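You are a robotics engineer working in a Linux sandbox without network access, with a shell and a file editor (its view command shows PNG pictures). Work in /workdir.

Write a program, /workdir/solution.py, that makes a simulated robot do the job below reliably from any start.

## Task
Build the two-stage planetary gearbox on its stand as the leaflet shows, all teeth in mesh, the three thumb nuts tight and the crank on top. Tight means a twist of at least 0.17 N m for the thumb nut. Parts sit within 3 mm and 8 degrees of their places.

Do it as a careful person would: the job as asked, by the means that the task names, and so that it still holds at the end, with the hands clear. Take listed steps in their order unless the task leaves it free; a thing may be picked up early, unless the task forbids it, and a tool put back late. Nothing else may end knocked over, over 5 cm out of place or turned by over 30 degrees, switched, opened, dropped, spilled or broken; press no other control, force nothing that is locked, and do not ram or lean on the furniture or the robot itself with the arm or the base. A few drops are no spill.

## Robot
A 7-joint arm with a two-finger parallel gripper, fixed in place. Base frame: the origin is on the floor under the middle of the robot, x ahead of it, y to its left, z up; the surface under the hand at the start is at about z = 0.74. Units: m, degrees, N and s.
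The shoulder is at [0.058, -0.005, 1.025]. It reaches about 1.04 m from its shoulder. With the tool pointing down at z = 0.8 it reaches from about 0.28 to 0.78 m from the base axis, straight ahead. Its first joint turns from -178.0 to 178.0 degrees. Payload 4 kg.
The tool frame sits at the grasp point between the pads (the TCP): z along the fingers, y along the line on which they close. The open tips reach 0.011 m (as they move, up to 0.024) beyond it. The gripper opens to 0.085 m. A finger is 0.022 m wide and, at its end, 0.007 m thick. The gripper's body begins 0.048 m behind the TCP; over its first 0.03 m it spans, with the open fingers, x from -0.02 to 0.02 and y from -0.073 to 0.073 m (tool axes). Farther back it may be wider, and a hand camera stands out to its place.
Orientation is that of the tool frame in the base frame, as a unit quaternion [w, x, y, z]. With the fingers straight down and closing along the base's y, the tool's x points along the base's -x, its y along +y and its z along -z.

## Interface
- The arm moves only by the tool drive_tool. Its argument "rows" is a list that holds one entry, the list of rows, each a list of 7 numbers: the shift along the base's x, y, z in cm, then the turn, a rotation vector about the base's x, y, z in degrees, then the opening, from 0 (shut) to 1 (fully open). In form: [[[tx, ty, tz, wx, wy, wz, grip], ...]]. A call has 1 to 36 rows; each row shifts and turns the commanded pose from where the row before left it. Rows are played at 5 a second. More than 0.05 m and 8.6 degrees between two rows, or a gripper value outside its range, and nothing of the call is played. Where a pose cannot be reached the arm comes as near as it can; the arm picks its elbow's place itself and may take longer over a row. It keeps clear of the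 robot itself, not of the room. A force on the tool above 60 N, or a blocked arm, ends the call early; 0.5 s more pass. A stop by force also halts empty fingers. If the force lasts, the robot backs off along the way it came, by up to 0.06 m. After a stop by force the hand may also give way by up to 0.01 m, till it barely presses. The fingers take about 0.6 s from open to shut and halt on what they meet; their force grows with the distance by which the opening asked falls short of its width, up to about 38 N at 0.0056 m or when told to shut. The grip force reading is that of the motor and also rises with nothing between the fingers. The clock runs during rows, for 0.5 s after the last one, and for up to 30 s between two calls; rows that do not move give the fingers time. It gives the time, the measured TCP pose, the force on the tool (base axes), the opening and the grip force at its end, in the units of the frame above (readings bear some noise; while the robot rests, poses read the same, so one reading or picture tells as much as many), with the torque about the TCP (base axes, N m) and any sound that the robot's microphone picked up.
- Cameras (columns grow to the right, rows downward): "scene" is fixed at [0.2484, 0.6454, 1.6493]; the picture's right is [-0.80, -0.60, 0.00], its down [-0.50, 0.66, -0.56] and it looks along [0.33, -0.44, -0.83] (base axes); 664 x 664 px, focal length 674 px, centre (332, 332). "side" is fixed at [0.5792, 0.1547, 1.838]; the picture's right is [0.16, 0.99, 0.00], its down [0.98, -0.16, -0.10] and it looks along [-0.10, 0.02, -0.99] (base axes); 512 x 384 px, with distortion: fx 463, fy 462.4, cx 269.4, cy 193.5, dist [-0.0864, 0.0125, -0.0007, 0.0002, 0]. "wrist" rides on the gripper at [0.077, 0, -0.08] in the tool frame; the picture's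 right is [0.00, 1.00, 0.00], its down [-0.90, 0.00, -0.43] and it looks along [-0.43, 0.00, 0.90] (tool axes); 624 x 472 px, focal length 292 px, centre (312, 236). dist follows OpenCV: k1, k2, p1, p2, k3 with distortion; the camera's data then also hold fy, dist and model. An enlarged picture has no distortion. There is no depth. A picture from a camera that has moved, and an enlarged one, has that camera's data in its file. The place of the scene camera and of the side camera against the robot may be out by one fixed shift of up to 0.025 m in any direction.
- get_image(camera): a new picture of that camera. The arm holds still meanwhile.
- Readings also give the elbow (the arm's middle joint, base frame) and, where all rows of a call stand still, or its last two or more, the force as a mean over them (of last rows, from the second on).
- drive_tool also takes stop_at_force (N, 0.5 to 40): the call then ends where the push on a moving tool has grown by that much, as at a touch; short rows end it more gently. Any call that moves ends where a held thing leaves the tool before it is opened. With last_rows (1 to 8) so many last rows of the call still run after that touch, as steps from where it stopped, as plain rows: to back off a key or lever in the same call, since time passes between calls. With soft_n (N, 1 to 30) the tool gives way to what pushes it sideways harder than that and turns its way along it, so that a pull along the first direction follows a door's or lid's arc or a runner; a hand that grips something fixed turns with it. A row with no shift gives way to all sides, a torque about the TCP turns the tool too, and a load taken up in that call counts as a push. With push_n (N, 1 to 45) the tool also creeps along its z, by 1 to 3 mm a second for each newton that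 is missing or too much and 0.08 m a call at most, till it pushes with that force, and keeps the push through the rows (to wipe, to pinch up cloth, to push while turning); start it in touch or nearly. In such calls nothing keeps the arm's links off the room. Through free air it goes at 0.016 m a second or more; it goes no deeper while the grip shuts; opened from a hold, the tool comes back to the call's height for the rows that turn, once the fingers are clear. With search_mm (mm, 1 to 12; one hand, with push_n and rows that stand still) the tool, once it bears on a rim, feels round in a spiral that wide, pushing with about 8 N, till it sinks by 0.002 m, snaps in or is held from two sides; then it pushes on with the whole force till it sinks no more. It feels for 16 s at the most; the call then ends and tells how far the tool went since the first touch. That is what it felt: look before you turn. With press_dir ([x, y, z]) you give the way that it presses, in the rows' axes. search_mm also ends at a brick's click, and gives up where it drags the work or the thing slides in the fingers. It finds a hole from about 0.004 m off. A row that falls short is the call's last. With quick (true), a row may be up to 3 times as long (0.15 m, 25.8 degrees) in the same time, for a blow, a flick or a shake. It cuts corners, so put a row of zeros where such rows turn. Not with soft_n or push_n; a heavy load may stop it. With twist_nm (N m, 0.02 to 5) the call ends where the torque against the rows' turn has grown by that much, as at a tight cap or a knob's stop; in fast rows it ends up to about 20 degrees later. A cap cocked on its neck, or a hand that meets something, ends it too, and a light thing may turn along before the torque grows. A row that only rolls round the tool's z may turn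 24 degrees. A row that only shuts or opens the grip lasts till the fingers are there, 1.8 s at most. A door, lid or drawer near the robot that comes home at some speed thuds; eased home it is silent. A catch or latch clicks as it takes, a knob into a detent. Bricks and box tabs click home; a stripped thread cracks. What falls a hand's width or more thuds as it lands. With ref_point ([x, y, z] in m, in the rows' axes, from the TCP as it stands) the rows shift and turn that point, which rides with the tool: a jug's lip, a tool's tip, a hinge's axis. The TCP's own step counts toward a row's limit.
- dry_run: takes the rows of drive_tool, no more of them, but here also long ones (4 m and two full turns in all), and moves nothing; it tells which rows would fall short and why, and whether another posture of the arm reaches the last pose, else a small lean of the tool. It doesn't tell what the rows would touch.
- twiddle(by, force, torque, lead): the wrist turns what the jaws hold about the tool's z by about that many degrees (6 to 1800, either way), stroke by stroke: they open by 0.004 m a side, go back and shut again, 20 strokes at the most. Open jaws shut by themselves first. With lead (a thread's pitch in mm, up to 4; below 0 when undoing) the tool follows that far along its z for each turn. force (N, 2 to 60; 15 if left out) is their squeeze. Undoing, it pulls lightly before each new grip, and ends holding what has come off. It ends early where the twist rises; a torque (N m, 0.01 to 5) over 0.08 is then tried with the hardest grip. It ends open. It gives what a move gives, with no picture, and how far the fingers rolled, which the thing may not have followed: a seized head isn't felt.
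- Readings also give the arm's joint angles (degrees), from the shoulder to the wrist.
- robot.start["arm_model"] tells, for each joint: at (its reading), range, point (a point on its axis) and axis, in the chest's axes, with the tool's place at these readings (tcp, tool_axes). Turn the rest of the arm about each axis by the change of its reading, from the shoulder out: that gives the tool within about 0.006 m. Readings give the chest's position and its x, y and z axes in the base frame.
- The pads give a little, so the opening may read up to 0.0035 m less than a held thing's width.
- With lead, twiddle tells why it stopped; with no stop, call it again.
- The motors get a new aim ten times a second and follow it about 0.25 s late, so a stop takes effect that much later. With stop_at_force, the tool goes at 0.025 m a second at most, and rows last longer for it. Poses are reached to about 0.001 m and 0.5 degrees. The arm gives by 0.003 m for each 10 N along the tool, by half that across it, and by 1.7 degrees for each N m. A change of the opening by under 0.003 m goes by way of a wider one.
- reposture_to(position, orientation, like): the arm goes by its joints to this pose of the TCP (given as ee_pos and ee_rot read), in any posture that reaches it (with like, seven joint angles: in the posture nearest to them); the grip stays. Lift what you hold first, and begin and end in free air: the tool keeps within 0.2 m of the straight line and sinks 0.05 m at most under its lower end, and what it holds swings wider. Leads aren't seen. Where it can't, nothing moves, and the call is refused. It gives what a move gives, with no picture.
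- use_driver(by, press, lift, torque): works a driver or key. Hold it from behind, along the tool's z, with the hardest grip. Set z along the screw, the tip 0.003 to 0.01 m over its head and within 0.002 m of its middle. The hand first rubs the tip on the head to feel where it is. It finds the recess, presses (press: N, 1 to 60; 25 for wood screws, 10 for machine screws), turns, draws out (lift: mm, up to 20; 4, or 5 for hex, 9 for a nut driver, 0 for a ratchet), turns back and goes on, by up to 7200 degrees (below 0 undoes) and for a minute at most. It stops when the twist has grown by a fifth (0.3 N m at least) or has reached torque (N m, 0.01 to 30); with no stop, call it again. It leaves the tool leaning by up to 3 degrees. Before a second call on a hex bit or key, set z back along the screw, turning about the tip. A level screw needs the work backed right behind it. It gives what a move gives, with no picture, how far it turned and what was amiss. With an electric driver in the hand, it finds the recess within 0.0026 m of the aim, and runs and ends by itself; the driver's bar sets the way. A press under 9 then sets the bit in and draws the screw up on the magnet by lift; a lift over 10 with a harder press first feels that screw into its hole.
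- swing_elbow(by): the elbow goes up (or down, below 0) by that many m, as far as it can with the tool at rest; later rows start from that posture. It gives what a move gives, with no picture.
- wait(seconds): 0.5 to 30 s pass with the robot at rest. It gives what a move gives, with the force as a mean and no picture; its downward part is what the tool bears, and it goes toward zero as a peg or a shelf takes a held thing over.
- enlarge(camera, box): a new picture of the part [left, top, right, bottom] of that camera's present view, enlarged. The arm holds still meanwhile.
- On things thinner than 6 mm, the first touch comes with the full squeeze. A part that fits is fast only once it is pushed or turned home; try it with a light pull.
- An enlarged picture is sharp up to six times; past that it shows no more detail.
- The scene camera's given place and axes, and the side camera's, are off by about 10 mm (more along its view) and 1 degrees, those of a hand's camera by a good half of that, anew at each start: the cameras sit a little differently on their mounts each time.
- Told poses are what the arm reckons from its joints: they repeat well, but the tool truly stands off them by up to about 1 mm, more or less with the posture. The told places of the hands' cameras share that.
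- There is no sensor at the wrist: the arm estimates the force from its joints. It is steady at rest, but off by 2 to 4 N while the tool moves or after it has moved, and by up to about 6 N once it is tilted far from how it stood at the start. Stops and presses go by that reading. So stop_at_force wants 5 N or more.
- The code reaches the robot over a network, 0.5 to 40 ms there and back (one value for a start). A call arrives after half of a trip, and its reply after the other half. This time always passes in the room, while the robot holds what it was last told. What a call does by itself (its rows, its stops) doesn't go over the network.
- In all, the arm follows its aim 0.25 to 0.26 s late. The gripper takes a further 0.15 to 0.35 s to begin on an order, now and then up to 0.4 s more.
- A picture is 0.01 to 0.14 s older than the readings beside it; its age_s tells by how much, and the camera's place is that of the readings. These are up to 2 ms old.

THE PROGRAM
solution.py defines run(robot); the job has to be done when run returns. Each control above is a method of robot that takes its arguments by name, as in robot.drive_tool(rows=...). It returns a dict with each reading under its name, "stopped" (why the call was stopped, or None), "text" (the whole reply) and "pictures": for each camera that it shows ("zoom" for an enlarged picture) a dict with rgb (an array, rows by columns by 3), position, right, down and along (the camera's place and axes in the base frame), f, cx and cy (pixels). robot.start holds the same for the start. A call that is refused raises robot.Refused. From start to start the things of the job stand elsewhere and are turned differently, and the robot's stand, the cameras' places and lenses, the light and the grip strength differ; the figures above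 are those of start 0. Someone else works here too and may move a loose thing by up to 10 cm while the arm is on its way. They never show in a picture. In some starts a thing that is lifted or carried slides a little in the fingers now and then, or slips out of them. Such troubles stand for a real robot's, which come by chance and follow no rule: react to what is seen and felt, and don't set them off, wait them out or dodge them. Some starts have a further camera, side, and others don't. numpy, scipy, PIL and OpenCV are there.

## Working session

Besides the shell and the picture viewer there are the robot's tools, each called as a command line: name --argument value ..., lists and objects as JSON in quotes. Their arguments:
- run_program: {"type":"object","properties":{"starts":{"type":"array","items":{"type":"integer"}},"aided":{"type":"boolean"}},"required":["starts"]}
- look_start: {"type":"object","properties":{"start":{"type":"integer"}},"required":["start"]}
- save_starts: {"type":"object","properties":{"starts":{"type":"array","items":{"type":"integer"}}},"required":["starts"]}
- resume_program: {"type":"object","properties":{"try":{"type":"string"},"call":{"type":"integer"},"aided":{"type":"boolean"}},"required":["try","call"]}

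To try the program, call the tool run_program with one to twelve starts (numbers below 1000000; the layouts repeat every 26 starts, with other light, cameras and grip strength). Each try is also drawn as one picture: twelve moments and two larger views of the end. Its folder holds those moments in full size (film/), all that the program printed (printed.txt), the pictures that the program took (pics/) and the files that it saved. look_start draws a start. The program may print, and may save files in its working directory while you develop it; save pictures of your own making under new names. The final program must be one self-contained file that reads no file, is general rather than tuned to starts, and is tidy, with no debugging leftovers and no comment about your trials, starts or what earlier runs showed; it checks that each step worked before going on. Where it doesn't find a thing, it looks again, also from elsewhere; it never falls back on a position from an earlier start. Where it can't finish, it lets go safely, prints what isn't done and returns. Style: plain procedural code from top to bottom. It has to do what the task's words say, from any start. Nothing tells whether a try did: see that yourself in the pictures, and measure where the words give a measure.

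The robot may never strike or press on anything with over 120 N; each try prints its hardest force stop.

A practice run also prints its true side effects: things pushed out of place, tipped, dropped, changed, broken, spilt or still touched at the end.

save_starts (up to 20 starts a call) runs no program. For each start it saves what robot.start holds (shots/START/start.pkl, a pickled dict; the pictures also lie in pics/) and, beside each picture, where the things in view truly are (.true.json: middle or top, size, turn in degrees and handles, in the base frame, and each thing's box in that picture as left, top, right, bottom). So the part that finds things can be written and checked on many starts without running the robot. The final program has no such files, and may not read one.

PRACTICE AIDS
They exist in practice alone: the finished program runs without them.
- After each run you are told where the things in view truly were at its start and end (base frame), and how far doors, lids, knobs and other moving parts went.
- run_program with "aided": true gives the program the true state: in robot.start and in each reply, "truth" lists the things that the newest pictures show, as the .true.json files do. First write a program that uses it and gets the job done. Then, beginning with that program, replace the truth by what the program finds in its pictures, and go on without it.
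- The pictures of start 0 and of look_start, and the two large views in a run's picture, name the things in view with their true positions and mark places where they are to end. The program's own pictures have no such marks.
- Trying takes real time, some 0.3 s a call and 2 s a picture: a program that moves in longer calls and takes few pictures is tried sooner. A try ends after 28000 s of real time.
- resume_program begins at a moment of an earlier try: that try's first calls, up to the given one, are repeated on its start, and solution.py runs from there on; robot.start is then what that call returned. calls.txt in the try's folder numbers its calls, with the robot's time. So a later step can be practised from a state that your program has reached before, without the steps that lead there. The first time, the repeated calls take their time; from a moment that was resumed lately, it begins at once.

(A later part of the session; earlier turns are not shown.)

```bash
cd /workdir; cat src/f_handle.py
```

```text
# ---------------------------------------------------------------- taking parts up

# For an upright part: the width between the pads, and the height of the finger tips over its underside.
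GRIPS = {"planet": (15, 12.5), "sun": (14, 22.8), "spacer": (15, 6), "nut": (24.5, 5),
         "carrier": (14, 1.5), "ring": (14.6, 1.5), "crank": (26, 1.5)}
# For a tumbled part: x, z and width of the round places at which it may be pinched.
WAISTS = {"planet": ((0, 16, 15), (0, 5, 33.3)), "sun": ((0, 25.5, 14), (0, 16, 20), (0, 5, 33.3)),
          "spacer": ((0, 10, 15), (0, 15, 15)), "nut": ((0, 8.5, 24.5),),
          "crank": ((0, 4, 26), (36, 22, 13), (-26, 10, 22))}
# And radius, z and width of the places where it may be pinched by its flat faces, with their spacing in degrees.
FACES = {"planet": (13, 5, 10, 15), "sun": (14, 5, 10, 15), "spacer": (0, 10, 20, 360), "nut": (9.5, 8.5, 10, 15),
         "carrier": (20, 3.75, 7.5, 120), "ring": (52, 4.9, 9.8, 15), "crank": (21, 3.75, 7.5, 360)}
# How far the hand may lean, as a rotation vector in the frame of its heading.
LEAN_RANGE = np.array([[-25, -55, 0], [25, 36, 0]])
APPROACH = 60.0


def grip_places(kind):
    """Where the fingers close on a part that is to be fitted, as poses in its frame."""
    if kind == "carrier":
        return [chain(pose(yaw=a), pose(24.5, yaw=turn)) for a in STUDS for turn in (0, 180)]
    if kind == "ring":
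        return [chain(pose(yaw=a + b), pose(49.7, yaw=turn)) for a in STUDS for b in (-30, 30) for turn in (-90, 90)]
    return [pose(yaw=a) for a in range(0, 360, {"sun": 60, "crank": 180}.get(kind, 15))]


def hand_lean(R):
    return rot_z(-heading(R)) @ lean(R)


def may_lean(R):
    return tipped(R) < 60 and LEAN_RANGE[0, 1] - 0.5 < hand_lean(R)[1] < LEAN_RANGE[1, 1] + 0.5


def usual_grips(part):
    """Grips from above, as (effort, the hand's pose in the part's frame, width); a far part needs a tilted hand."""
    kind = part["kind"]
    gap, height = GRIPS[kind]
    for tilt in (0, 15, 25, 35, 45, 52):
        for place in grip_places(kind):
            for offset in (0, -5, 5) if kind in ("spacer", "nut") and tilt == 0 else (0,):
                corner = pose(offset - 11 * (1 - tilt / 45), 0, height, pitch=-tilt)
                yield tilt + 40 * (tilt > 0) + abs(offset), chain(place, corner, pose(11, 0, finger_tip(gap))), gap


def pinches(kind):
    """All places where a part may be pinched, as (pose with y across the part, width, how far askew)."""
    radius, level, thickness, spacing = FACES[kind]
    faces = [(chain(pose(yaw=a), (np.array([radius, 0, level]), rotation([turn, 0, 0]))), thickness, 0)
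             for a in range(0, 360, spacing) for turn in (-90, 90)]
    waists = [(chain(pose(x, 0, z, yaw), (np.zeros(3), rotation([skew, 0, 0]))), gap, skew)
              for x, z, gap in WAISTS.get(kind, ()) for yaw in range(0, 360, 15) for skew in (0, -20, 20, -40, 40)]
    return faces + (waists or [(shifted(place, 4 * UP), GRIPS[kind][0], 0) for place in grip_places(kind)])


def centred(kind, grip, gap):
    """A skew grip and its width, fitted to the edges that the pads meet; or None if these would slip."""
    points = apply(inverse(grip), models[kind]["cloud"]) + finger_tip(gap) * UP
    near = points[(np.abs(points[:, 0]) < 14) & (points[:, 2] > -3)]
    between = near[(np.abs(near[:, 0]) < 11) & (near[:, 2] > 0)]
    if len(between):
        low, high = between[between[:, 1].argmin()], between[between[:, 1].argmax()]
        span = high[1] - low[1]
        if span > max(8, 0.94 * np.linalg.norm(high - low), np.ptp(near[:, 1]) - 1.5):
            return chain(grip, pose(0, (low[1] + high[1]) / 2, finger_tip(span) - finger_tip(gap))), span
    return None


def other_grips(part):
    """Grips from any side, easier the more nearly they let the hand stand the part up."""
    kind = part["kind"]
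    for (pinch, size, skew), pitch in product(pinches(kind), np.arange(-180, 180, 9)):
        turn = chain(pinch, pose(pitch=pitch))
        for offset, depth in product((0, -7, 7), (0, 2, 5, 9)) if may_lean(part["pose"][1] @ turn[1]) else ():
            grip, gap = chain(turn, pose(offset, 0, finger_tip(size) - depth)), size
            if skew:
                grip, gap = centred(kind, grip, gap) or (None, 0)
            if grip and fits_between(kind, grip, gap):
                held = {"kind": kind, "pose": inverse(grip), "width": gap}
                left = dict(held, pose=chain(standing(held), held["pose"]))
                effort = tipped(left["pose"][1]) + 2 * body(left)[:, 2].min() + abs(offset) + abs(pitch) / 9
                yield effort + 2 * (9 - depth) + 30 * (depth < 2) + 70 * (skew != 0), grip, gap


def fits_between(kind, grip, gap):
    """Whether the rest of a part is clear of the fingers and the palm."""
    x, y, z = (apply(inverse(grip), models[kind]["cloud"]) + finger_tip(gap) * UP).T
    return not ((np.abs(x) < 12) & (z > -1) & ((z > 45) | (np.abs(np.abs(y) - gap / 2 - 10.7) < 10))).any()


def standing(held):
    """The hand's pose that puts a held part down on the origin, as nearly upright as the hand can lean."""
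    R = rotation(np.clip(-lean(held["pose"][1]), *LEAN_RANGE))
    points = body(held) @ R.T
    lowest = min(points[:, 2].min(), (pad_corners(held["width"]) @ R[2]).min() - 1.5)
    return -np.r_[points[:, :2].mean(axis=0), lowest], R


def backed_off(where, distance):
    return chain(where, pose(z=distance))


def lift_height(part):
    """How far to lift a part to have it clear of the pins."""
    points = body(part)
    over_pins = cell["stand"][0][2] + AXLE_TIP + 10 - points[:, 2].min()
    return max(APPROACH, over_pins * on_plate(points).any())


def easiest(part, grips):
    """The plan for the grip that is within reach and has the most room for the least effort; or None."""
    tree, options, best, rise = obstacles(part), [], None, lift_height(part)
    for effort, grip, gap in grips:
        goal = chain(part["pose"], grip)
        if may_lean(goal[1]):
            effort += abs(roll(goal) - present_roll()) / 30 + abs(roll(goal)) / 30 + abs(hand_lean(goal[1])[0])
            effort += 60 * sum(np.linalg.norm(goal[0] - p) + np.linalg.norm(turn_between(goal[1], R)) / 4 < 8
                               for p, R in cell["blocked"])
            options.append((effort, grip, goal, gap))
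    for effort, grip, goal, gap in sorted(options, key=lambda option: option[0]):
        if best and effort > best["cost"]:
            break
        if (any(p[2] < ground_level(p) + 0.8 for p in apply(goal, pad_corners(gap)))
                or clearance(tree, [goal], gap + 4) < -1
                or not all(usable(p) for p in (goal, backed_off(goal, APPROACH), shifted(goal, rise * UP)))):
            continue
        track = [backed_off(goal, d) for d in (0, 7, 15, 25, 40, APPROACH)] + [shifted(goal, d * UP) for d in (20, 50)]
        for spare, risk in ((10, 0), (6, 4), (4, 20)):
            room = clearance(tree, track, gap + spare)
            cost = effort + risk + 3 * max(0, 7 - room) + 10 * max(0, 3 - room) + 80 * max(0, 0.5 - room)
            if room > -1 and (not best or cost < best["cost"]):
                best = {"part": part, "grip": grip, "width": gap, "spare": spare, "cost": cost}
                best["room"] = room  # DEV
    return best


def plan_grip(part):
    return easiest(part, usual_grips(part)) or easiest(part, other_grips(part))


def miss(part):
    """Notes that a part isn't where it was last known to be."""
    forget(part)
    cell["missing"] = part


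def holding():
    """Whether the part is still between the fingers."""
    if arm["held"] and width() < 5:
        log("LOST", arm["held"]["kind"], width(), apply(inverse(cell["stand"]), in_hand()[0]["pose"][0]))  # DEV
        miss(in_hand()[0])
        arm["held"] = None
    return arm["held"] is not None


def close_up(part):
    """Corrects a loose part's pose by a close look; tells whether it is about where it was thought to be."""
    kind, before = part["kind"], part["pose"]
    view = look(body(part).mean(axis=0), 2 * models[kind]["span"] + 36)
    swing = 12 if tipped(before[1]) < 10 else 0
    score, seen = locate(view, kind, before, 8, swing, fixed_things(), (5, 5, 0.15, 0.05, 0.05, 10 if swing else 1))
    dev_fit("close", view, kind, seen, score, fixed_things())  # DEV
    log("   moved", seen[0] - before[0])  # DEV
    if score < 0.55:
        miss(part)
        return False
    part["pose"] = hexagon_checked([view], seen) if kind == "sun" and swing else seen
    return np.linalg.norm(seen[0] - before[0]) < 5 and np.linalg.norm(turn_between(part["pose"][1], before[1])) < 15


def pick(plan):
    """Takes a close look at a part, lowers the open fingers around it, grips it and lifts it."""
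    part, gap = plan["part"], plan["width"]
    arm["opening"] = (gap + plan["spare"]) / 85
    if travel(backed_off(chain(part["pose"], plan["grip"]), APPROACH)):
        cell["blocked"].append(chain(part["pose"], plan["grip"]))
        return
    if not close_up(part):
        return
    goal = chain(part["pose"], plan["grip"])
    x, _, z = apply(inverse(goal), body(part)).T
    stopped = move(backed_off(goal, z[np.abs(x) < 20].max() + finger_tip(gap) + 8), 15)
    if stopped or move(goal, 4, rest=0, stop_at_force=8):
        cell["blocked"].append(goal)
    else:
        log("   at grip", apply(inverse(goal), hand()[0]), turn_between(goal[1], hand()[1]))  # DEV
        where = chain(inverse(hand()), part["pose"])
        where[0][1] = inverse(plan["grip"])[0][1]
        set_fingers(0)
        log("   gripped", width(), arm["reading"]["contact_force"])  # DEV
        if max(5, gap - 12) < width() < gap + 3:
            forget(part)
            arm["held"] = {"kind": part["kind"], "pose": where, "width": gap}
            dev_picked()  # DEV
            slide(lift_height(part) * UP, 6 if on_plate(goal[0]) else 12)
            return
        cell["blocked"].append(goal)
        set_fingers(gap + plan["spare"])
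    move(backed_off(goal, APPROACH), 15)
    miss(part)


def strays():
    """The parts that lie loose on the stand."""
    return [part for part in cell["loose"] if on_plate(body(part)).any()]


def shut_in(part):
    """Whether a part has fallen in under the top of the part fitted last, and that one can be taken off."""
    last = cell["built"][-1] if cell["built"] else None
    return (last is not None and last["kind"] != "nut" and body(part)[:, 2].min() < body(last)[:, 2].max()
            and np.linalg.norm((part["pose"][0] - cell["stand"][0])[:2]) < STUD_CIRCLE)


def precedence(plan):
    """Of several parts the uppermost comes first, then one that has tumbled, then the easiest."""
    layer = round((body(plan["part"])[:, 2].min() - table_level()) / 6)
    return -layer, tipped(plan["part"]["pose"][1]) < 5, plan["cost"]


def take(kind):
    """Picks up the easiest part of a kind; but first what lies loose on the stand, or what shuts it in there."""
    parts = strays() or [part for part in cell["loose"] if part["kind"] == kind]
    plans = [plan for plan in map(plan_grip, parts) if plan]
    if plans:
        plan = min(plans, key=precedence)
        log("PICK", plan["part"]["kind"], apply(inverse(cell["stand"]), plan["part"]["pose"][0]), "tipped", round(tipped(plan["part"]["pose"][1])), "hand", hand_lean(plan["part"]["pose"][1] @ plan["grip"][1])[:2].round(), "width", plan["width"], "room", plan["room"], "cost", plan["cost"])  # DEV
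        pick(plan)
    elif any(map(shut_in, parts)):
        log("TAKE OFF", cell["built"][-1]["kind"])  # DEV
        cell["loose"].append(cell["built"].pop())
    else:
        log("NO PLAN", kind, len(parts))  # DEV
        miss(parts[0] if parts else {"kind": kind, "pose": cell["stand"]})


def measure_held(view):
    """Finds how the part sits between the fingers now: as it was gripped, unless it shows to have slid."""
    kind, before = arm["held"]["kind"], arm["held"]["pose"]
    views = [seen_from(hand(), view)]
    pads = 3 - finger_tip(width())
    swing = {"planet": 15, "nut": 13, "crank": 15}.get(kind, 0)
    turns = [spun(before, a) for a in spread(swing, 45 / models[kind]["span"])]
    near = rank_poses(views, kind, turns, shift_grid(0.4, 3, 1.6), 0.4)[0]
    tips = [chain(pose(z=pads, pitch=a), pose(z=-pads), (before[0], R)) for a in spread(24, 4) for R in (before[1], near[1])]
    far = rank_poses(views, kind, tips, shift_grid(0.8, 10, 1, 8), 0.8)[0]
    score, seen = max((refine(views, kind, guess, (5, 2, 5, 2, 5, 5), 1.2) for guess in (near, far)),
                      key=lambda fit: fit[0])
    log("   free", score, seen[0] - before[0], turn_between(before[1], seen[1]))  # DEV
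    if abs(seen[0][2] - before[0][2]) < 1.5 and tipped(before[1].T @ seen[1]) < (5 if kind == "nut" else 2.5):
        score, seen = refine(views, kind, near, (1, 1, 0.15, 0.5, 0.5, 3), 0.8)
    dev_fit("held", views[0], kind, seen, score)  # DEV
    log("   in hand", seen[0] - before[0], turn_between(before[1], seen[1]))  # DEV
    if score > 0.5:
        arm["held"]["pose"] = seen


def sits_well():
    """Whether the held part is upright, at the right height and, if it is a nut, in the middle."""
    kind, where = arm["held"]["kind"], arm["held"]["pose"]
    gap, height = GRIPS[kind]
    tips = apply(inverse(where), [0, 0, -finger_tip(gap)])
    return (tipped(where[1]) < 3 and -1.5 < tips[2] - height < 3 and -5 < width() - gap < 3
            and (kind != "nut" or np.hypot(*tips[:2]) < 2))


def best_goal(goals, rise, tree):
    """Of hand poses to come down to, the one that is easy to reach and has most room: (cost, room, index)."""
    options = []
    for index, goal in enumerate(goals):
        if usable(goal, 5) and usable(shifted(goal, rise * UP), 5):
            room = clearance(tree, [shifted(goal, d * UP) for d in np.arange(0, rise, 8)], arm["held"]["width"] + 6)
            effort = abs(roll(goal) - present_roll()) / 60 + abs(roll(goal)) / 60
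            options.append((effort + 4 * max(0, 8 - room), room, index))
    return min(options, default=(np.inf, -np.inf, 0))


def let_go(spare, shift):
    """Opens the fingers by so much and draws them away."""
    set_fingers(max(arm["held"]["width"], width()) + spare)
    arm["held"] = None
    slide(shift)


def free_places(kind, near):
    """Points of the table, nearest first, where a part has room and the upright hand reaches it."""
    tree, size = obstacles(), max(models[kind]["span"], models[kind]["height"])
    x, y = (g.ravel() for g in np.meshgrid(np.arange(-240, 80, 15.0), np.arange(-480, 480, 15.0)))
    points = apply(cell["stand"], np.c_[x, y, np.full(len(x), TABLE)])
    room = tree.query(points + 10 * UP)[0] - size
    ranked = [(np.linalg.norm(p - near) + 15 * max(0, 35 - r), *p) for p, r in zip(points, room)
              if r > 8 and not on_plate(p) and cv2.pointPolygonTest(cell["field"], (p[0], p[1]), True) > size / 2
              and in_reach(pose(*(p + (APPROACH + 50) * UP)), 45)]
    return np.array(sorted(ranked)).reshape(-1, 4)[:, 1:]


def set_aside():
    """Stands the held part on a free place of the table, or lays it there if the hand can't turn it so far."""
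    kind, near = arm["held"]["kind"], hand()[0]
    for near in free_places(kind, near)[:1]:
        look_over(near)
    if not holding():
        return
    tree = obstacles()
    for point in free_places(kind, near)[:80]:
        frames = [pose(*point, yaw) for yaw in range(0, 360, 20)]
        _, room, index = best_goal([chain(frame, standing(arm["held"])) for frame in frames], APPROACH, tree)
        if room > 7:
            break
    else:
        return
    log("ASIDE", apply(inverse(cell["stand"]), point), "hand", lean(standing(arm["held"])[1])[:2].round())  # DEV
    if travel(shifted(chain(frames[index], standing(arm["held"])), 30 * UP)) or not holding():
        return
    measure_held(look(body(in_hand()[0]).mean(axis=0), 2 * models[kind]["span"] + 30))
    goal = chain(frames[index], standing(arm["held"]))
    if holding() and not move(shifted(goal, 9 * UP), 12, rest=0):
        move(shifted(goal, -0.5 * UP), 2, rest=0, stop_at_force=6)
    if holding():
        part = in_hand()[0]
        if tipped(part["pose"][1]) < 5 and arm["held"]["width"] == GRIPS[kind][0]:
            cell["loose"].append({"kind": kind, "pose": pose(*part["pose"][0][:2], point[2], heading(part["pose"][1]))})
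            let_go(6, APPROACH * UP)
        else:
            miss(part)
            let_go(22, APPROACH * unit(UP + goal[1][:, 2]))
```

```bash
cd /workdir; cat src/g_build.py src/w_run.py
```

```text
# ---------------------------------------------------------------- building

NUT_TRAVEL = 7.0        # from the start of the thread to the ring
NUT_TORQUE = 0.3        # N m: well over what is asked, as the wrist's estimate is rough


def leaflet_steps():
    """Each part in the leaflet's order: its place in the stand frame, the tip it goes over and its symmetry."""
    def step(kind, radius, angle, z, yaw, tip, period):
        return {"kind": kind, "tip": tip, "period": period, "place": pose(*(rot_z(angle)[:2, 0] * radius), z, yaw)}

    steps = []
    for carrier, ring, sun in ((0, 8, 7.5), (29.6, 37.8, 37.6)):
        steps.append(step("carrier", 0, 0, carrier, 60, AXLE_TIP, 120))
        steps.append(step("ring", 0, 0, ring, 0, STUD_TIP, 120))
        steps += [step("planet", PIN_CIRCLE, a + 60, carrier + 7.5, 15, carrier + PIN_TIP, 30) for a in STUDS]
        steps.append(step("sun", 0, 0, sun, 0, AXLE_TIP, 60))
        steps += [step("nut" if carrier else "spacer", STUD_CIRCLE, a, ring + 9.8, 0, STUD_TIP, 15) for a in STUDS]
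    return steps + [step("crank", 0, 0, 59.8, -90, AXLE_TIP, 360)]


def last_built(kind):
    return next((p for p in reversed(cell["built"]) if p["kind"] == kind), None)


def turned_by(part):
    """How far a built part is turned from the leaflet's picture."""
    step = part["step"]
    return wrap(heading(part["pose"][1]) - heading(cell["stand"][1] @ step["place"][1]), step["period"])


def in_the_way(where):
    """The things on the stand or over it that may hide the one with this pose."""
    return [p for p in fixed_things() + cell["loose"] + in_hand() if p["pose"] is not where and on_plate(p["pose"][0])]


def anchor(view):
    """Shifts a view so that it shows the stand at its known place; gives the arm's error in this posture."""
    others = in_the_way(cell["stand"])
    score, seen = locate(view, "stand", cell["stand"], 2.5, 0, others, (2, 2, 0.5, 0.02, 0.02, 0.1))
    dev_fit("base", view, "stand", seen, score, others)  # DEV
    error = seen[0] - cell["stand"][0] if score > 0.6 else np.zeros(3)
    log("   stand off", error)  # DEV
    view["pose"] = shifted(view["pose"], -error)
    return error


def planets_on(carrier):
    return [p for p in cell["built"] if p["kind"] == "planet" and p["pose"][0][2] > carrier["pose"][0][2]]


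def follow(view, part):
    """Updates the pose of a built part that has play or may have been turned; False if it shows to be gone."""
    kind, others, scores = part["kind"], in_the_way(part["pose"]), []
    if len(visible_edges(view, models[kind], part["pose"], others)[0]) < 100:
        return True
    for swing, least in ((4, 0.65), (60, 0.72)):
        score, seen = locate(view, kind, part["pose"], 1.5, swing, others, (1, 1, 0.15, 0.3, 0.3, 3))
        dev_fit("follow", view, kind, seen, score, others)  # DEV
        scores.append(score)
        if score > least:
            for planet in planets_on(part) if kind == "carrier" else ():
                planet["pose"][0][:2] = chain(seen, inverse(part["pose"]), planet["pose"])[0][:2]
            part["pose"] = hexagon_checked([view], seen) if kind == "sun" else seen
            break
    return max(scores) > 0.45


def unseat(part):
    """Notes that a built part has left its place, so that all fitted after it has to come off again."""
    log("UNSEAT", part["kind"])  # DEV
    while cell["built"][-1] is not part:
        cell["loose"].append(cell["built"].pop())
    miss(cell["built"].pop())


def seat(step):
    """Where a part has to go as things stand now, and by how much it has to be turned to mesh."""
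    place, kind, phase = chain(cell["stand"], step["place"]), step["kind"], 0.0
    carrier, sun = last_built("carrier"), last_built("sun")
    if kind == "planet":
        pins = apply(carrier["pose"], [(*rot_z(a)[:2, 0] * PIN_CIRCLE, PIN_TIP - 4) for a in STUDS])
        for planet in planets_on(carrier):
            pins = np.delete(pins, np.linalg.norm(pins - planet["pose"][0], axis=1).argmin(), axis=0)
        place[0][:2] = pins[np.linalg.norm(pins - place[0], axis=1).argmin(), :2]
        phase = wrap(-2 * turned_by(carrier), 30)
    elif kind == "sun":
        phase = wrap(4 * turned_by(carrier), 180)
    elif kind in ("carrier", "crank") and sun:
        phase = turned_by(sun)
    return place, phase


def hand_for(place):
    """The hand's pose that has the held part at this place."""
    return chain(place, inverse(arm["held"]["pose"]))


def thread_on(step):
    """Lowers the held part over its pin and onto its place; a nut only as far as its thread."""
    kind = step["kind"]
    place, phase = seat(step)
    entry = step["tip"] - step["place"][0][2]
    depth, force = (NUT_TRAVEL - 1, 6) if kind == "nut" else (0, 12)
    above = max(AXLE_TIP + 14 - step["place"][0][2], entry + 25)
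    turns = np.arange(0, 360, step["period"])
    _, room, index = best_goal([hand_for(turned(place, a + phase / 2)) for a in turns], above, obstacles())
    goal = hand_for(turned(place, turns[index]))
    log("PLACE", kind, "room", room, "roll", roll(goal), "heading", wrap(heading(goal[1]) - heading(cell["stand"][1])))  # DEV
    if np.isinf(room) or travel(shifted(goal, above * UP)):
        return False
    for x, y, twist in ((0, 0, 0), (0, 0, 0), (1, 0, 9), (-0.5, 0.9, -9), (-0.5, -0.9, 15)):
        if holding() and abs(hand()[0][2] - goal[0][2] - entry - 25) > 3:
            move(shifted(goal, (entry + 25) * UP), 12)
        if not holding():
            return False
        view = look(place[0] + (entry + 15) * UP, 170 if kind == "ring" else 120)
        measure_held(view)
        if not (holding() and sits_well()):
            break
        error = anchor(view)
        if kind in ("planet", "sun") and not follow(view, last_built("carrier")):
            unseat(last_built("carrier"))
            break
        place, phase = seat(step)
        place = turned(shifted(place, error + [x, y, 0]), turns[index])
        phase += twist if kind != "ring" else 0
        goal = hand_for(turned(place, phase))
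        move(shifted(goal, (entry + 3) * UP), 12)
        log("   above", hand()[0] - goal[0], turn_between(goal[1], hand()[1]), "phase", phase, arm["reading"]["contact_force"])  # DEV
        if holding() and not move(shifted(goal, (entry - 5) * UP), 2, rest=0, stop_at_force=force):
            move(shifted(goal, depth * UP), 1 if kind == "nut" else 3, rest=0, stop_at_force=force)
        log("   down", hand()[0] - goal[0], turn_between(goal[1], hand()[1]), arm["reading"]["contact_force"], arm["reading"]["ft_torque"])  # DEV
        if holding() and hand()[0][2] - goal[0][2] < depth + 2.5:
            if kind in ("sun", "carrier", "crank") and abs(phase) > 1.5:
                move(hand_for(place), rest=0, swing=3, twist_nm=0.3)
            return holding()
    slide((goal[0][2] + above - hand()[0][2]) * UP)
    return False


def look_at_seat(part):
    """Finds at what height a part sits on its pin; gives the view and the arm's error, or None if it isn't there."""
    kind, others = part["kind"], in_the_way(part["pose"])
    level = chain(cell["stand"], part["step"]["place"])[0][2]
    view = look(part["pose"][0] + 8 * UP, {"ring": 170, "nut": 100}.get(kind, 120))
    error = anchor(view)
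    guess = pose(*part["pose"][0][:2], level + 9, heading(part["pose"][1]))
    guesses = [turned(guess, a) for a in spread({"nut": 12, "planet": 15, "spacer": 0, "ring": 0}.get(kind, 6), 3)]
    found = rank_poses([view], kind, guesses, shift_grid(0.6, 1.2, 1.2, 11), 0.6, others)[0]
    score, seen = refine([view], kind, found, (1, 1, 2, 0.5, 0.5, 5), 1.0, others)
    dev_fit("built", view, kind, seen, score, others)  # DEV
    log("SEATED", kind, score, apply(inverse(cell["stand"]), seen[0]) - part["step"]["place"][0], "lean", tipped(seen[1]))  # DEV
    if score < 0.6:
        return None
    part["pose"] = seen
    return view, error


def over_seat(part):
    return part["pose"][0][2] - chain(cell["stand"], part["step"]["place"])[0][2]


def seated(part):
    """Whether a part is down on its pin and, where that matters, turned as the leaflet shows."""
    kind, step = part["kind"], part["step"]
    return (np.linalg.norm((part["pose"][0] - seat(step)[0][0])[:2]) < 3 and tipped(part["pose"][1]) < 8
            and -3 < over_seat(part) < (NUT_TRAVEL + 8 if kind == "nut" else 3)
            and (kind not in ("carrier", "ring", "crank") or abs(turned_by(part)) < 7))


def around_nut(part, error):
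    """The hand's pose with the fingers around a nut on its stud, and room for the wrist to turn either way."""
    stud = chain(cell["stand"], part["step"]["place"])[0] + error
    gap, height = GRIPS["nut"]
    turn = np.clip(present_roll(), -90, 90) - present_roll()
    return pose(*(stud + (over_seat(part) + height + finger_tip(gap)) * UP), heading(hand()[1]) + turn)


def reach_nut(part):
    """Looks how far down its stud a nut is, and puts the open fingers around it; tells whether it is there."""
    goal = around_nut(part, np.zeros(3))
    if np.linalg.norm((hand()[0] - goal[0])[:2]) > 4 or width() < 30:
        slide(max(0, goal[0][2] + 35 - hand()[0][2]) * UP)
        arm["opening"] = 40 / 85
        travel(shifted(goal, 35 * UP))
    seen = look_at_seat(part)
    if seen:
        move(around_nut(part, seen[1]), 5, stop_at_force=12)
    return bool(seen)


def screw_down(part):
    """Turns a nut down its stud until the twist rises or no thread is left; tells whether it is down."""
    if not (arm["held"] or reach_nut(part)):
        return False
    arm["held"] = None
    for _ in range(10):
        # With a pitch of 1 mm, the last run is longer than the thread that is left.
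        left = over_seat(part)
        last = left < 1.7
        angle = float(np.clip(360 * (left + 0.3 if last else left - 1), 250, 1800))
        stopped = call("twiddle", by=angle, lead=1.0, torque=NUT_TORQUE, force=20)["stopped"]
        arm.update(aim=hand(), opening=width() / 85)
        if not reach_nut(part):
            return False
        if (last or stopped) and over_seat(part) < 2.5:
            return True
    return False


def tighten(part):
    """Turns a nut on with the hardest grip, until the twist is reached or the pads slip and it turns no more."""
    slips = 0
    for _ in range(15):
        before, start = heading(part["pose"][1]), arm["aim"]
        set_fingers(0)
        # A nut that follows ends with its knurl half a ridge on from where it was.
        stopped = move(turned(start, -2.5 * SYMMETRY["nut"]), rest=0, swing=3, twist_nm=NUT_TORQUE + 0.1)
        log("   stroke", arm["reading"]["ft_torque"], stopped, width(), arm["reading"]["gripper_force"])  # DEV
        set_fingers(40)
        move(start)
        if not reach_nut(part):
            return False
        log("   nut turned", wrap(heading(part["pose"][1]) - before, SYMMETRY["nut"]))  # DEV
        slips += abs(wrap(heading(part["pose"][1]) - before, SYMMETRY["nut"])) < 6
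        if slips == 5 or "torque" in (stopped or ""):
            return over_seat(part) < 2.5
    return False


def finish(part):
    """Lets go of a part on its pin, or screws it down, and looks whether it sits."""
    kind, step, held = part["kind"], part["step"], arm["held"]
    clear = max(45, AXLE_TIP + 12 - step["place"][0][2] - GRIPS[kind][1])
    if kind == "nut":
        tight = screw_down(part) and tighten(part)
        slide(clear * UP)
        if not tight:
            miss(part)
        return tight
    if held:
        let_go(6, clear * UP)
    else:
        travel(viewpoint(part["pose"][0], 200, None, (0, 10, 20), 25) or hand())
    seen = look_at_seat(part)
    if seen:
        follow(seen[0], last_built("carrier") if kind == "planet" else part)
        log("   turned", turned_by(part))  # DEV
    elif held:
        miss(part)
    return bool(seen) and seated(part)


def find_again(step):
    """Searches for the missing part; tells whether it turned up."""
    kind, near, cell["missing"] = cell["missing"]["kind"], cell["missing"]["pose"][0], None
    due = kind == step["kind"] and on_plate(near)
    found = search(kind, near, [shifted(turned(*seat(step)), h * UP) for h in (0, 9)] if due else [])
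    if not found and on_plate(near) and count(kind) < NEEDED[kind]:
        # It may lie deep in the gearbox, where a faint match tells what to take off for a better look.
        examine(kind, cell["stand"][0] + 15 * UP, [], 0.28)
    return found


def install(steps):
    """Does whatever comes next until one part more than now sits in its place; tells whether it does."""
    wanted, vain_searches = len(cell["built"]) + 1, 0
    for _ in range(70):
        step, part = steps[len(cell["built"])], None
        if holding():
            if arm["held"]["kind"] == step["kind"] and not strays() and sits_well() and thread_on(step):
                part = dict(in_hand()[0], step=step)
                cell["loose"].append(part)
            elif holding():
                set_aside()
        elif cell["missing"]:
            if vain_searches > 2:
                return False
            vain_searches += not find_again(step)
            for found in strays():
                if found["kind"] == step["kind"] and seated(dict(found, step=step)):
                    part, found["step"] = found, step
        else:
            take(step["kind"])
        if part and finish(part):
            forget(part)
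            part["pose"][0][2] -= over_seat(part)
            cell["built"].append(part)
            if len(cell["built"]) == wanted:
                return True
    return False


# ---------------------------------------------------------------- the job

def prepare():
    """Finds the stand, the leaflet and the parts."""
    if not (find_stand() and (calibrate() or calibrate())):
        return False
    find_leaflet()
    survey()
    log("survey", {k: count(k) for k in NEEDED})  # DEV
    corners = apply(cell["stand"], [(x, y, 0) for x in (-90, 90) for y in (-105, 105)])
    places = [*corners, *(part["pose"][0] for part in cell["loose"])]
    cell["field"] = cv2.convexHull(np.float32(places)[:, :2].copy())
    dev_checkpoint("survey")  # DEV
    return True


def withdraw():
    """Puts down what the hand still holds, and takes the hand clear of the work."""
    for _ in range(3):
        if holding():
            set_aside()
    travel(chain(cell["stand"], pose(-120, 0, 220, -90)))


def run(robot):
    models.update({kind: make_model(solids) for kind, solids in shapes().items()})
    cell.update(loose=[], built=[], blocked=[], missing=None)
    start_arm(robot)
    steps = leaflet_steps()
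    if prepare():
        for _ in steps:
            if not install(steps):
                break
            dev_checkpoint(cell["built"][-1]["kind"])  # DEV
            if len(cell["built"]) == len(steps): break  # DEV
        withdraw()
    left = [step["kind"] for step in steps[len(cell["built"]):]]
    print("Not done: " + ", ".join(left) if left else "The gearbox is built.")
```

```bash
cd /workdir; cat src/b_vision.py src/d_find.py
```

```text
# ---------------------------------------------------------------- fitting shapes to pictures

def make_view(picture):
    """A picture with its camera's pose as told, and colours weighted to play shadows down."""
    axes = np.array([picture["right"], picture["down"], picture["along"]], float).T
    smooth = cv2.GaussianBlur(np.float32(picture["rgb"]), (0, 0), 0.8)
    grey = smooth.mean(axis=2, keepdims=True)
    return {"pose": (np.array(picture["position"]) * 1000, Rotation.from_matrix(axes).as_matrix()),
            "f": picture["f"], "centre": np.array([picture["cx"], picture["cy"]]) - 0.5,
            "rgb": smooth, "image": grey * 0.6 + (smooth - grey) * 1.5}


def seen_from(frame, view):
    return dict(view, pose=chain(inverse(frame), view["pose"]))


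def project(view, points):
    q = (points - view["pose"][0]) @ view["pose"][1]
    return q[..., :2] / np.maximum(q[..., 2:], 1e-3) * view["f"] + view["centre"]


def back_project(view, pixels, z):
    """Where the rays through the pixels meet the level z."""
    flat = (np.asarray(pixels, float) - view["centre"]) / view["f"]
    rays = np.concatenate([flat, np.ones_like(flat[..., :1])], axis=-1) @ view["pose"][1].T
    return view["pose"][0] + rays * (z - view["pose"][0][2]) / np.minimum(rays[..., 2:], -1e-3)


def pixels_per_mm(view, point):
    return view["f"] / np.linalg.norm(point - view["pose"][0])


def in_picture(view, pixels):
    return ((pixels > 3) & (pixels < np.array(view["rgb"].shape[1::-1]) - 4)).all(axis=-1)


def within(model, points, depth):
    """Which points, given in the model's frame, lie at least so deep inside it."""
    cells = np.round((points[..., :2] + model["span"]) / model["grid"]).astype(int)
    cols, rows = np.moveaxis(np.clip(cells, 0, len(model["top"]) - 1), -1, 0)
    return (model["top"][rows, cols] > points[..., 2] + depth) & (model["bottom"][rows, cols] < points[..., 2] - depth)


def hidden_by(model, points, eye):
    """Which points the model hides from the eye; both are given in the model's frame."""
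    rays = eye - points + 1e-9
    bounds = (model["box"][:, None] - points) / rays
    first, last = np.maximum(bounds.min(axis=0).max(axis=1), 0), bounds.max(axis=0).min(axis=1)
    hidden = first < last
    shares = first[hidden, None] + np.linspace(0, 1, 60) ** 1.5 * (last - first)[hidden, None]
    hidden[hidden] = within(model, points[hidden, None] + rays[hidden, None] * shares[..., None], 0.02).any(axis=1)
    return hidden


def hidden_by_fingers(view, points):
    """Which points, in the view's frame, lie behind the fingers."""
    if "fingers" not in view:
        return np.zeros(len(points), bool)
    pixels = np.round(project(view, points)).astype(int)
    size = np.array(view["fingers"].shape[::-1]) - 1
    cols, rows = np.clip(pixels, 0, size).T
    depth = (points - view["pose"][0]) @ view["pose"][1][:, 2]
    return depth > view["fingers"][rows, cols]


def in_sight(view, points, others=()):
    """Which points the picture shows, with neither the fingers nor the other things in front."""
    shown = in_picture(view, project(view, points)) & ~hidden_by_fingers(view, points)
    for other in others:
        back = inverse(other["pose"])
        shown &= ~hidden_by(models[other["kind"]], apply(back, points + UP), apply(back, view["pose"][0]))
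    return shown


def visible_edges(view, model, where, others=(), most=900):
    """Edge points and their directions, in the model's frame, that the view should show."""
    eye = apply(inverse(where), view["pose"][0])
    sight = eye - model["points"]
    below = (model["below"] * sight).sum(axis=1) > 0
    above = (model["above"] * sight).sum(axis=1) > 0
    index = np.flatnonzero((below != above) | (model["crease"] & above))
    index = index[np.linspace(0, len(index) - 1, min(len(index), 2 * most)).astype(int)]
    normals = model["below"][index] + model["above"][index]
    beside = model["points"][index] + 2.2 * model["grid"] * unit(normals * [1, 1, 0])
    shown = ~hidden_by(model, beside - 0.1 * np.sign(normals) * UP, eye)
    index = index[shown][in_sight(view, apply(where, beside[shown]), others)]
    return model["points"][index], model["along"][index]


def edge_pixels(view, where, points, along):
    """Pixels of the edge points, and the edges' normals in the picture."""
    pixels = project(view, apply(where, points))
    run = unit(project(view, apply(where, points + 0.2 * along)) - pixels)
    return pixels, np.c_[run[:, 1], -run[:, 0]]


def sample(image, pixels):
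    at = np.float32(pixels)
    return cv2.remap(image, at[..., 0], at[..., 1], cv2.INTER_LINEAR, borderMode=cv2.BORDER_REPLICATE)


def find_edges(view, pixels, normals, reach):
    """How far along each normal the picture has an edge, and a weight for its strength."""
    steps = np.arange(-np.ceil(reach) - 2, np.ceil(reach) + 2.1, 0.5)
    line = pixels[:, None] + steps[:, None] * normals[:, None]
    sideways = np.c_[-normals[:, 1], normals[:, 0]][:, None]
    profile = sum(sample(view["image"], line + s * sideways) for s in (-1.2, 0, 1.2)) / 3
    slope = np.linalg.norm(profile[:, 2:] - profile[:, :-2], axis=2)
    before, at, after = slope[:, :-2], slope[:, 1:-1], slope[:, 2:]
    steps = steps[2:-2]
    merit = np.sqrt(at) * ((at > before) & (at >= after)) * np.exp(-(steps / reach) ** 2)
    best = np.arange(len(pixels)), merit.argmax(axis=1)
    bend = np.minimum(before[best] - 2 * at[best] + after[best], -1e-6)
    offsets = steps[best[1]] + 0.25 * (before[best] - after[best]) / bend
    weights = np.clip((at[best] - 1.5) / 5, 0, 1) * (np.abs(offsets) < reach) * (merit[best] > 0)
    return np.where(weights > 0, offsets, 0), weights


def edge_field(view, blur):
    """The direction of the picture's edges as a doubled angle, whatever their contrast."""
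    gx = cv2.Sobel(view["image"], cv2.CV_32F, 1, 0) / 8
    gy = cv2.Sobel(view["image"], cv2.CV_32F, 0, 1) / 8
    xx, yy, xy = (gx * gx).sum(axis=2), (gy * gy).sum(axis=2), (gx * gy).sum(axis=2)
    field = np.dstack([xx - yy, 2 * xy]) / (xx + yy + 12)[..., None]
    return cv2.GaussianBlur(field, (0, 0), blur)


def agreement(field, pixels, normals):
    """How well the picture's edges run along the given ones: about 0 by chance, at most 1."""
    doubled = np.c_[normals[:, 0] ** 2 - normals[:, 1] ** 2, 2 * normals[:, 0] * normals[:, 1]]
    return (sample(field, pixels.reshape(-1, len(normals), 2)) * doubled).sum(axis=2).mean(axis=1)


def spread(radius, step):
    return np.arange(-round(radius / step), round(radius / step) + 1) * step


def shift_grid(step, x=0.0, y=0.0, z=0.0):
    return np.stack(np.meshgrid(spread(x, step), spread(y, step), spread(z, step)), axis=-1).reshape(-1, 3)


def rank_poses(views, kind, guesses, shifts, step, others=(), most=250):
    """Each guessed pose with the shift that suits the pictures' edges best, the best pose first."""
    fields = [edge_field(view, max(0.8, 0.5 * step * pixels_per_mm(view, guesses[0][0]))) for view in views]
    ranked = []
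    for where in guesses:
        scores = np.zeros(len(shifts))
        for view, field in zip(views, fields):
            points, along = visible_edges(view, models[kind], where, others, most)
            if len(points) > most / 10:
                normals = edge_pixels(view, where, points, along)[1]
                scores += agreement(field, project(view, apply(where, points) + shifts[:, None]), normals)
        ranked.append((scores.max(), shifted(where, shifts[scores.argmax()] * scores.any())))
    return [where for _, where in sorted(ranked, key=lambda entry: -entry[0])]


def match_edges(view, kind, where, reach, others=()):
    points, along = visible_edges(view, models[kind], where, others)
    if len(points) < 25:
        return None
    pixels, normals = edge_pixels(view, where, points, along)
    offsets, weights = find_edges(view, pixels, normals, reach)
    return {"points": points, "pixels": pixels + offsets[:, None] * normals, "normals": normals,
            "weights": weights, "close": (np.abs(offsets) < 1.2) * np.minimum(1, 2 * weights)}


def edge_errors(view, where, match):
    return ((project(view, apply(where, match["points"])) - match["pixels"]) * match["normals"]).sum(axis=1)


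def robust_fit(errors, weights, start, slack, scale, rounds=4):
    """Minimises errors(x), in pixels, ignoring outliers and keeping x within about slack of zero."""
    x = np.array(start, float)
    prior = 1 / np.array(slack, float) ** 2
    for _ in range(rounds):
        now = errors(x)
        slopes = np.array([errors(x + 1e-3 * e) - now for e in np.eye(len(x))]).T / 1e-3
        w = weights / (1 + (now / scale) ** 2)
        x -= np.linalg.solve((slopes.T * w) @ slopes + np.diag(prior), (slopes.T * w) @ now + prior * x)
    return x


def refine(views, kind, guess, slack, reach=1.0, others=()):
    """Fits a pose to pictures; gives the share of its edges that show in them, and the pose."""
    def matched(reaches):
        found = [match_edges(view, kind, nudged(guess, change), r, others) for view, r in zip(views, reaches)]
        return [(view, match) for view, match in zip(views, found) if match]

    def errors(x):
        return np.concatenate([edge_errors(view, nudged(guess, x), match) for view, match in pairs])

    change = np.zeros(6)
    scales = np.array([pixels_per_mm(view, guess[0]) for view in views])
    for share, least in ((1, 2.5), (0.6, 2), (0.35, 1.8), (0.2, 1.5)):
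        reaches = np.maximum(share * reach * scales, least)
        pairs = matched(reaches)
        if not pairs:
            return 0.0, guess
        weights = np.concatenate([match["weights"] for _, match in pairs])
        change = robust_fit(errors, weights * 150 / len(weights), change, slack, max(0.4, reaches.mean() / 4))
    close = [match["close"] for _, match in matched([2.0] * len(views))]
    return (float(np.concatenate(close).mean()) if close else 0.0), nudged(guess, change)


SYMMETRY = {"planet": 30, "sun": 60, "spacer": 360, "nut": 360 / 14, "carrier": 120,
            "ring": 120, "crank": 360, "stand": 360, "leaflet": 360}


def locate(view, kind, guess, radius, swing, others=(), slack=(5, 5, 1, 0.2, 0.2, 10), rise=0.0):
    """Finds a thing that stands within radius, rise and swing (a turn about z) of the guess."""
    size = models[kind]["span"]
    step = max(radius / 8, 0.6, 1.2 / pixels_per_mm(view, guess[0]))
    swing = 0 if kind == "spacer" else min(swing, SYMMETRY[kind] / 2)
    while True:
        turn = np.degrees(1.5 * step / size)
        guesses = [turned(guess, a) for a in spread(swing, turn)]
        guess = rank_poses([view], kind, guesses, shift_grid(step, radius, radius, rise), step, others)[0]
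        if step < max(0.9, 1.5 / pixels_per_mm(view, guess[0])):
            return refine([view], kind, guess, slack, 1.5 * step, others)
        radius, rise, swing, step = 1.5 * step, min(rise, 2 * step), min(swing, 1.2 * turn), step / 2.2


def hexagon_checked(views, where):
    """A sun's teeth look the same every 30 degrees; its hexagon tells which turn is the true one."""
    def shown(view, option):
        points, along = visible_edges(view, models["sun"], option)
        top = points[:, 2] > 22
        pixels, normals = edge_pixels(view, option, points[top], along[top])
        return agreement(edge_field(view, 0.8), pixels, normals)[0] if top.sum() > 9 else 0

    return max([where, spun(where, 30)], key=lambda option: sum(shown(view, option) for view in views))

# ---------------------------------------------------------------- finding the stand

def find_disc(view, level):
    """Where a picture shows the stand's solid blue disc, or None."""
    grid = np.stack(np.meshgrid(np.arange(-200, 1000, 2.0), np.arange(-900, 900, 2.0), [level]), axis=-1)[:, :, 0]
    pixels = project(view, grid)
    red, green, blue = np.moveaxis(sample(view["rgb"], pixels), 2, 0)
    mask = (blue > 1.4 * red + 10) & (blue > 1.3 * green) & in_picture(view, pixels)
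    radius = 2 * np.hypot(*np.mgrid[-25:26, -25:26])
    kernel = 1.0 * (radius < 38) - ((radius > 43) & (radius < 50))
    score = cv2.filter2D(np.float32(mask), -1, kernel / (radius < 38).sum())
    return grid[np.unravel_index(score.argmax(), score.shape)] if score.max() > 0.62 else None


def stand_sightings(level):
    """Rough places of the stand: from the first pictures, then from looks around the table."""
    for name in ("scene", "wrist", "side"):
        if name in arm["robot"].start["pictures"]:
            yield find_disc(make_view(arm["robot"].start["pictures"][name]), level)
    for direction in (0, 40, -40):
        move(chain(pose(yaw=direction), pose(450, 0, level + 320, pitch=-20)), rest=2)
        yield find_disc(look(), level)


def find_stand():
    """Sets a first pose of the stand, from a picture taken right above it."""
    level = 740 - TABLE
    for place in stand_sightings(level):
        if place is None:
            continue
        outward = bearing(place - arm["shoulder"])
        move(aim_camera(place, 340, outward + np.sign(present_roll()) * 70, 0), rest=2)
        view = look(place, 290)
        place = find_disc(view, level)
        if place is not None:
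            score, where = locate(view, "stand", pose(*place, outward), 10, 60, slack=(9, 9, 9, 0.5, 0.5, 9))
            dev_fit("stand", view, "stand", where, score)  # DEV
            if score > 0.45:
                cell["stand"] = pose(*where[0], heading(where[1]))
                cell["leaflet"] = chain(cell["stand"], pose(115, -20, TABLE))
                return True
    return False


def calibrate():
    """Looks at the stand from many sides, to find both its pose and how the camera sits on the hand."""
    first = cell["stand"]
    outward = bearing(first[0] - arm["shoulder"])
    side = np.sign(present_roll())
    views, matches, found = [], [], np.zeros(10)

    def solved(x):
        return nudged(pose(), x[:6]), nudged(first, np.r_[x[6:9], 0, 0, x[9]])

    def mounted(view, x):
        return dict(view, pose=chain(view["told"], solved(x)[0]))

    def errors(x):
        return np.concatenate([edge_errors(mounted(v, x), solved(x)[1], m) for v, m in zip(views, matches)])

    def solve(x):
        weights = np.concatenate([m["weights"] for m in matches]) * 0.05
        for scale in (30, 5, 1):
            x = robust_fit(errors, weights, x, [6] * 3 + [0.7] * 3 + [20] * 3 + [3], scale)
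        arm["mount"], cell["stand"] = solved(x)
        return x

    for turn, tilt, distance in ((140, 0, 240), (80, -25, 240), (70, 25, 250), (0, 0, 230), (0, 30, 260),
                                 (-70, 25, 250), (-80, -25, 240), (-140, 0, 240)):
        target = cell["stand"][0] + 15 * UP
        where = viewpoint(target, distance, outward + side * turn, (tilt, tilt / 2, 0), 14)
        if where is None or travel(where):
            continue
        view = look(target, 185)
        doubt = 14 if len(views) < 4 else 5
        score, seen = locate(view, "stand", cell["stand"], doubt, 1, slack=(9, 9, 9, 1, 1, 3), rise=doubt / 2)
        dev_fit("cal", view, "stand", seen, score)  # DEV
        if score > 0.6:
            views.append(view)
            matches.append(match_edges(view, "stand", seen, 1.5))
            found = solve(found)
    log("calibration", found, "median", np.median(np.abs(errors(found))), cell["stand"][0], heading(cell["stand"][1]))  # DEV
    return len(views) >= 5 and np.median(np.abs(errors(found))) < 1.0


def find_leaflet():
    """Finds where the leaflet stands, for the hand to keep clear of it."""
    guess = chain(cell["stand"], pose(122, -25, TABLE))
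    for turn in (0, 40, -40):
        where = viewpoint(guess[0], 400, heading(guess[1]) + turn, (30, 20, 40))
        if where is not None and not travel(where):
            view = look()
            score, seen = locate(view, "leaflet", guess, 48, 5, slack=(9, 9, 1, 0.2, 2, 3))
            dev_fit("leaflet", view, "leaflet", seen, score)  # DEV
            if score > 0.5:
                cell["leaflet"] = seen
                return


# ---------------------------------------------------------------- finding the parts

NEEDED = {"carrier": 2, "ring": 2, "planet": 6, "sun": 2, "spacer": 3, "nut": 3, "crank": 1}
COLOUR = {"carrier": "white", "ring": "blue", "planet": "red", "sun": "yellow", "spacer": "dark",
          "nut": "yellow", "crank": "orange"}
# The radii between which an upright part shows its colour, and the least share that it fills there.
PATCHES = {"blue": (46, 57, 0.4), "orange": (0, 36, 0.15), "red": (0, 15, 0.3), "yellow": (0, 13, 0.3),
           "white": (8, 30, 0.15), "dark": (0, 8, 0.33)}


def on_plate(points):
    x, y, _ = np.moveaxis(apply(inverse(cell["stand"]), points), -1, 0)
    return (np.abs(x - 1) < 91) & (np.abs(y) < 105)


def on_table(points):
    x, y, _ = np.moveaxis(apply(inverse(cell["stand"]), points), -1, 0)
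    return (np.abs(x) < 330) & (np.abs(y) < 600)


def ground_level(point):
    return cell["stand"][0][2] - 4.7 if on_plate(point) else table_level()


def body(thing):
    return apply(thing["pose"], models[thing["kind"]]["cloud"])


def fixed_things():
    return cell["built"] + [{"kind": "stand", "pose": cell["stand"]}]


def forget(part):
    cell["loose"] = [p for p in cell["loose"] if p is not part]


def count(kind):
    return sum(p["kind"] == kind for p in cell["loose"] + cell["built"] + in_hand())


def cover(view, clouds, margin):
    """The pixels that clouds of points cover, with a margin in mm."""
    mask = np.zeros(view["rgb"].shape[:2], np.uint8)
    for points in clouds:
        radius = int(np.ceil((margin + 1) * pixels_per_mm(view, points.mean(axis=0))))
        for pixel in np.clip(project(view, points), -9999, 9999):
            cv2.circle(mask, (int(pixel[0]), int(pixel[1])), radius, 1, -1)
    return mask


def taken_up(view, clouds):
    """The pixels that show the fingers, the leaflet or the given clouds."""
    mask = np.float32(np.isfinite(view["fingers"]) | cover(view, clouds, 1.5))
    card = apply(cell["leaflet"], [(150 * h, y, 262 * h) for h in (0, 0.3, 1) for y in (-212, 212)])
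    card = card[(card - view["pose"][0]) @ view["pose"][1][:, 2] > 20]
    if len(card) > 2:
        cv2.fillConvexPoly(mask, cv2.convexHull(np.int32(np.clip(project(view, card), -9999, 9999))), 1.0)
    return mask


def colour_masks(rgb, scale):
    """Where each colour shows in a picture with scale pixels to the mm, in which the table is plain grey."""
    def disc(size):
        return cv2.getStructuringElement(cv2.MORPH_ELLIPSE, (int(size * scale / 2) * 2 + 1,) * 2)

    hue, saturation, value = np.moveaxis(cv2.cvtColor(np.float32(rgb), cv2.COLOR_RGB2HSV), -1, 0)
    hue, coloured = wrap(hue), (saturation > 0.3) & (value > 0.2)
    plain = cv2.dilate(np.uint8(coloured & (value > 0.3)), disc(7)) == 0
    return {"blue": coloured & (np.abs(hue + 130) < 25) & (saturation > 0.42),
            "red": coloured & (np.abs(hue + 3) < 13), "orange": coloured & (np.abs(hue - 17) < 8),
            "yellow": coloured & (np.abs(hue - 47) < 20),
            "white": ~coloured & (value > 1.17 * cv2.morphologyEx(value, cv2.MORPH_OPEN, disc(31))),
            "dark": plain & (value < 0.68 * np.minimum(1.1, cv2.morphologyEx(value, cv2.MORPH_CLOSE, disc(31))))}


def colour_maps(view):
    """A map of the table in steps of 1 mm, and for each colour where the picture shows it unexplained."""
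    corners = back_project(view, np.array([[0, 0], [624, 0], [0, 472], [624, 472]]), table_level())
    corners = np.clip(corners[:, :2], view["pose"][0][:2] - 400, view["pose"][0][:2] + 400)
    x, y = (np.arange(low, high) for low, high in zip(corners.min(axis=0), corners.max(axis=0)))
    grid = np.stack(np.meshgrid(x, y, [table_level() + 9]), axis=-1)[:, :, 0]
    grid[on_plate(grid), 2] = cell["stand"][0][2] + 4
    pixels = project(view, grid)
    shown = in_picture(view, pixels) & on_table(grid)
    shown &= sample(taken_up(view, map(body, cell["loose"] + cell["built"] + in_hand())), pixels) < 0.5
    rgb, table = sample(view["rgb"], pixels), shown & ~on_plate(grid)
    if table.sum() > 20000 or "grey" not in cell:
        cell["grey"] = np.median(rgb[table], axis=0)
    return grid, {colour: np.float32(mask & shown) for colour, mask in colour_masks(rgb / cell["grey"], 1).items()}


def well_seen(view, part, others=()):
    return in_sight(view, body(part), others).mean() > 0.9


def spot_parts(view):
    """The upright parts that a picture shows beside the known ones."""
    grid, maps = colour_maps(view)
    pixels, found = project(view, grid), []
    for colour, (inner, outer, share) in PATCHES.items():
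        radius = np.hypot(*np.mgrid[-outer - 12:outer + 13, -outer - 12:outer + 13])
        inside, outside = (radius >= inner) & (radius <= outer), np.abs(radius - outer - 9) < 3
        kernel = np.float32(inside / inside.sum() - (colour in ("white", "dark")) * outside / outside.sum())
        for _ in range(10):
            filled = cv2.filter2D(maps[colour], -1, kernel, borderType=cv2.BORDER_CONSTANT)
            filled = cv2.GaussianBlur(filled, (0, 0), 2)
            if filled.max() < share:
                break
            place = grid[np.unravel_index(filled.argmax(), filled.shape)]
            maps[colour][np.linalg.norm(grid - place, axis=-1) < outer + 4] = 0
            if on_plate(place):
                continue
            guess = pose(place[0], place[1], table_level())
            fits = [(*locate(view, kind, guess, 16 if outer > 20 else 8, 180), kind)
                    for kind in COLOUR if COLOUR[kind] == colour]
            # A sun's hub passes for a nut, and many a dark spot nearly passes for a spacer.
            score, where, kind = next((fit for fit in fits if fit[0] > 0.5), fits[0])
            dev_fit("spot", view, kind, where, score, quiet=True)  # DEV
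            part = {"kind": kind, "pose": pose(*where[0][:2], table_level(), heading(where[1]))}
            if score > (0.82 if kind == "spacer" else 0.66) and well_seen(view, part):
                found.append(part)
                taken = sample(cover(view, [body(part)], 2), pixels) > 0
                for mask in maps.values():
                    mask[taken] = 0
    return found


def note_parts(view):
    """Brings the list of loose parts up to date with a picture."""
    for part in cell["loose"]:
        if well_seen(view, part, fixed_things() + in_hand()):
            if refine([view], part["kind"], part["pose"], (3, 3, 1, 0.2, 0.2, 5), 3)[0] < 0.45:
                log("GONE", part["kind"], part["pose"][0])  # DEV
                forget(part)
    for part in spot_parts(view):
        cell["loose"] = [p for p in cell["loose"] if np.linalg.norm(p["pose"][0] - part["pose"][0]) > 12] + [part]


def look_over(point, turn=0.0):
    """Notes the upright parts around a point of the table; gives the picture, or None."""
    where = viewpoint(point, 330, heading(cell["stand"][1]) + turn, (10, 20, 30, 40, 50), 12)
    if where is None or travel(where):
        return None
    view = look(point, 290)
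    note_parts(view)
    return view


def survey_points():
    """Points all over the table, in three rounds, each with a turn of the camera."""
    rounds = ((0, ((20, -170), (110, -350), (-120, -340), (-120, -110), (-120, 110), (-120, 330), (110, 330), (20, 170))),
              (70, ((160, 250), (0, 430), (-90, 220), (-150, 0), (0, 0), (-90, -220), (0, -470), (160, -260))),
              (-70, ((170, -450), (0, -280), (-180, -480), (-200, -200), (-200, 200), (-180, 450), (0, 280), (170, 450))))
    return [(apply(cell["stand"], [x, y, TABLE]), turn) for turn, points in rounds for x, y in points]


def survey():
    """Looks over the table, and again from elsewhere, until all parts are found."""
    for point, turn in survey_points():
        if any(count(kind) < needed for kind, needed in NEEDED.items()):
            look_over(point, turn)
```

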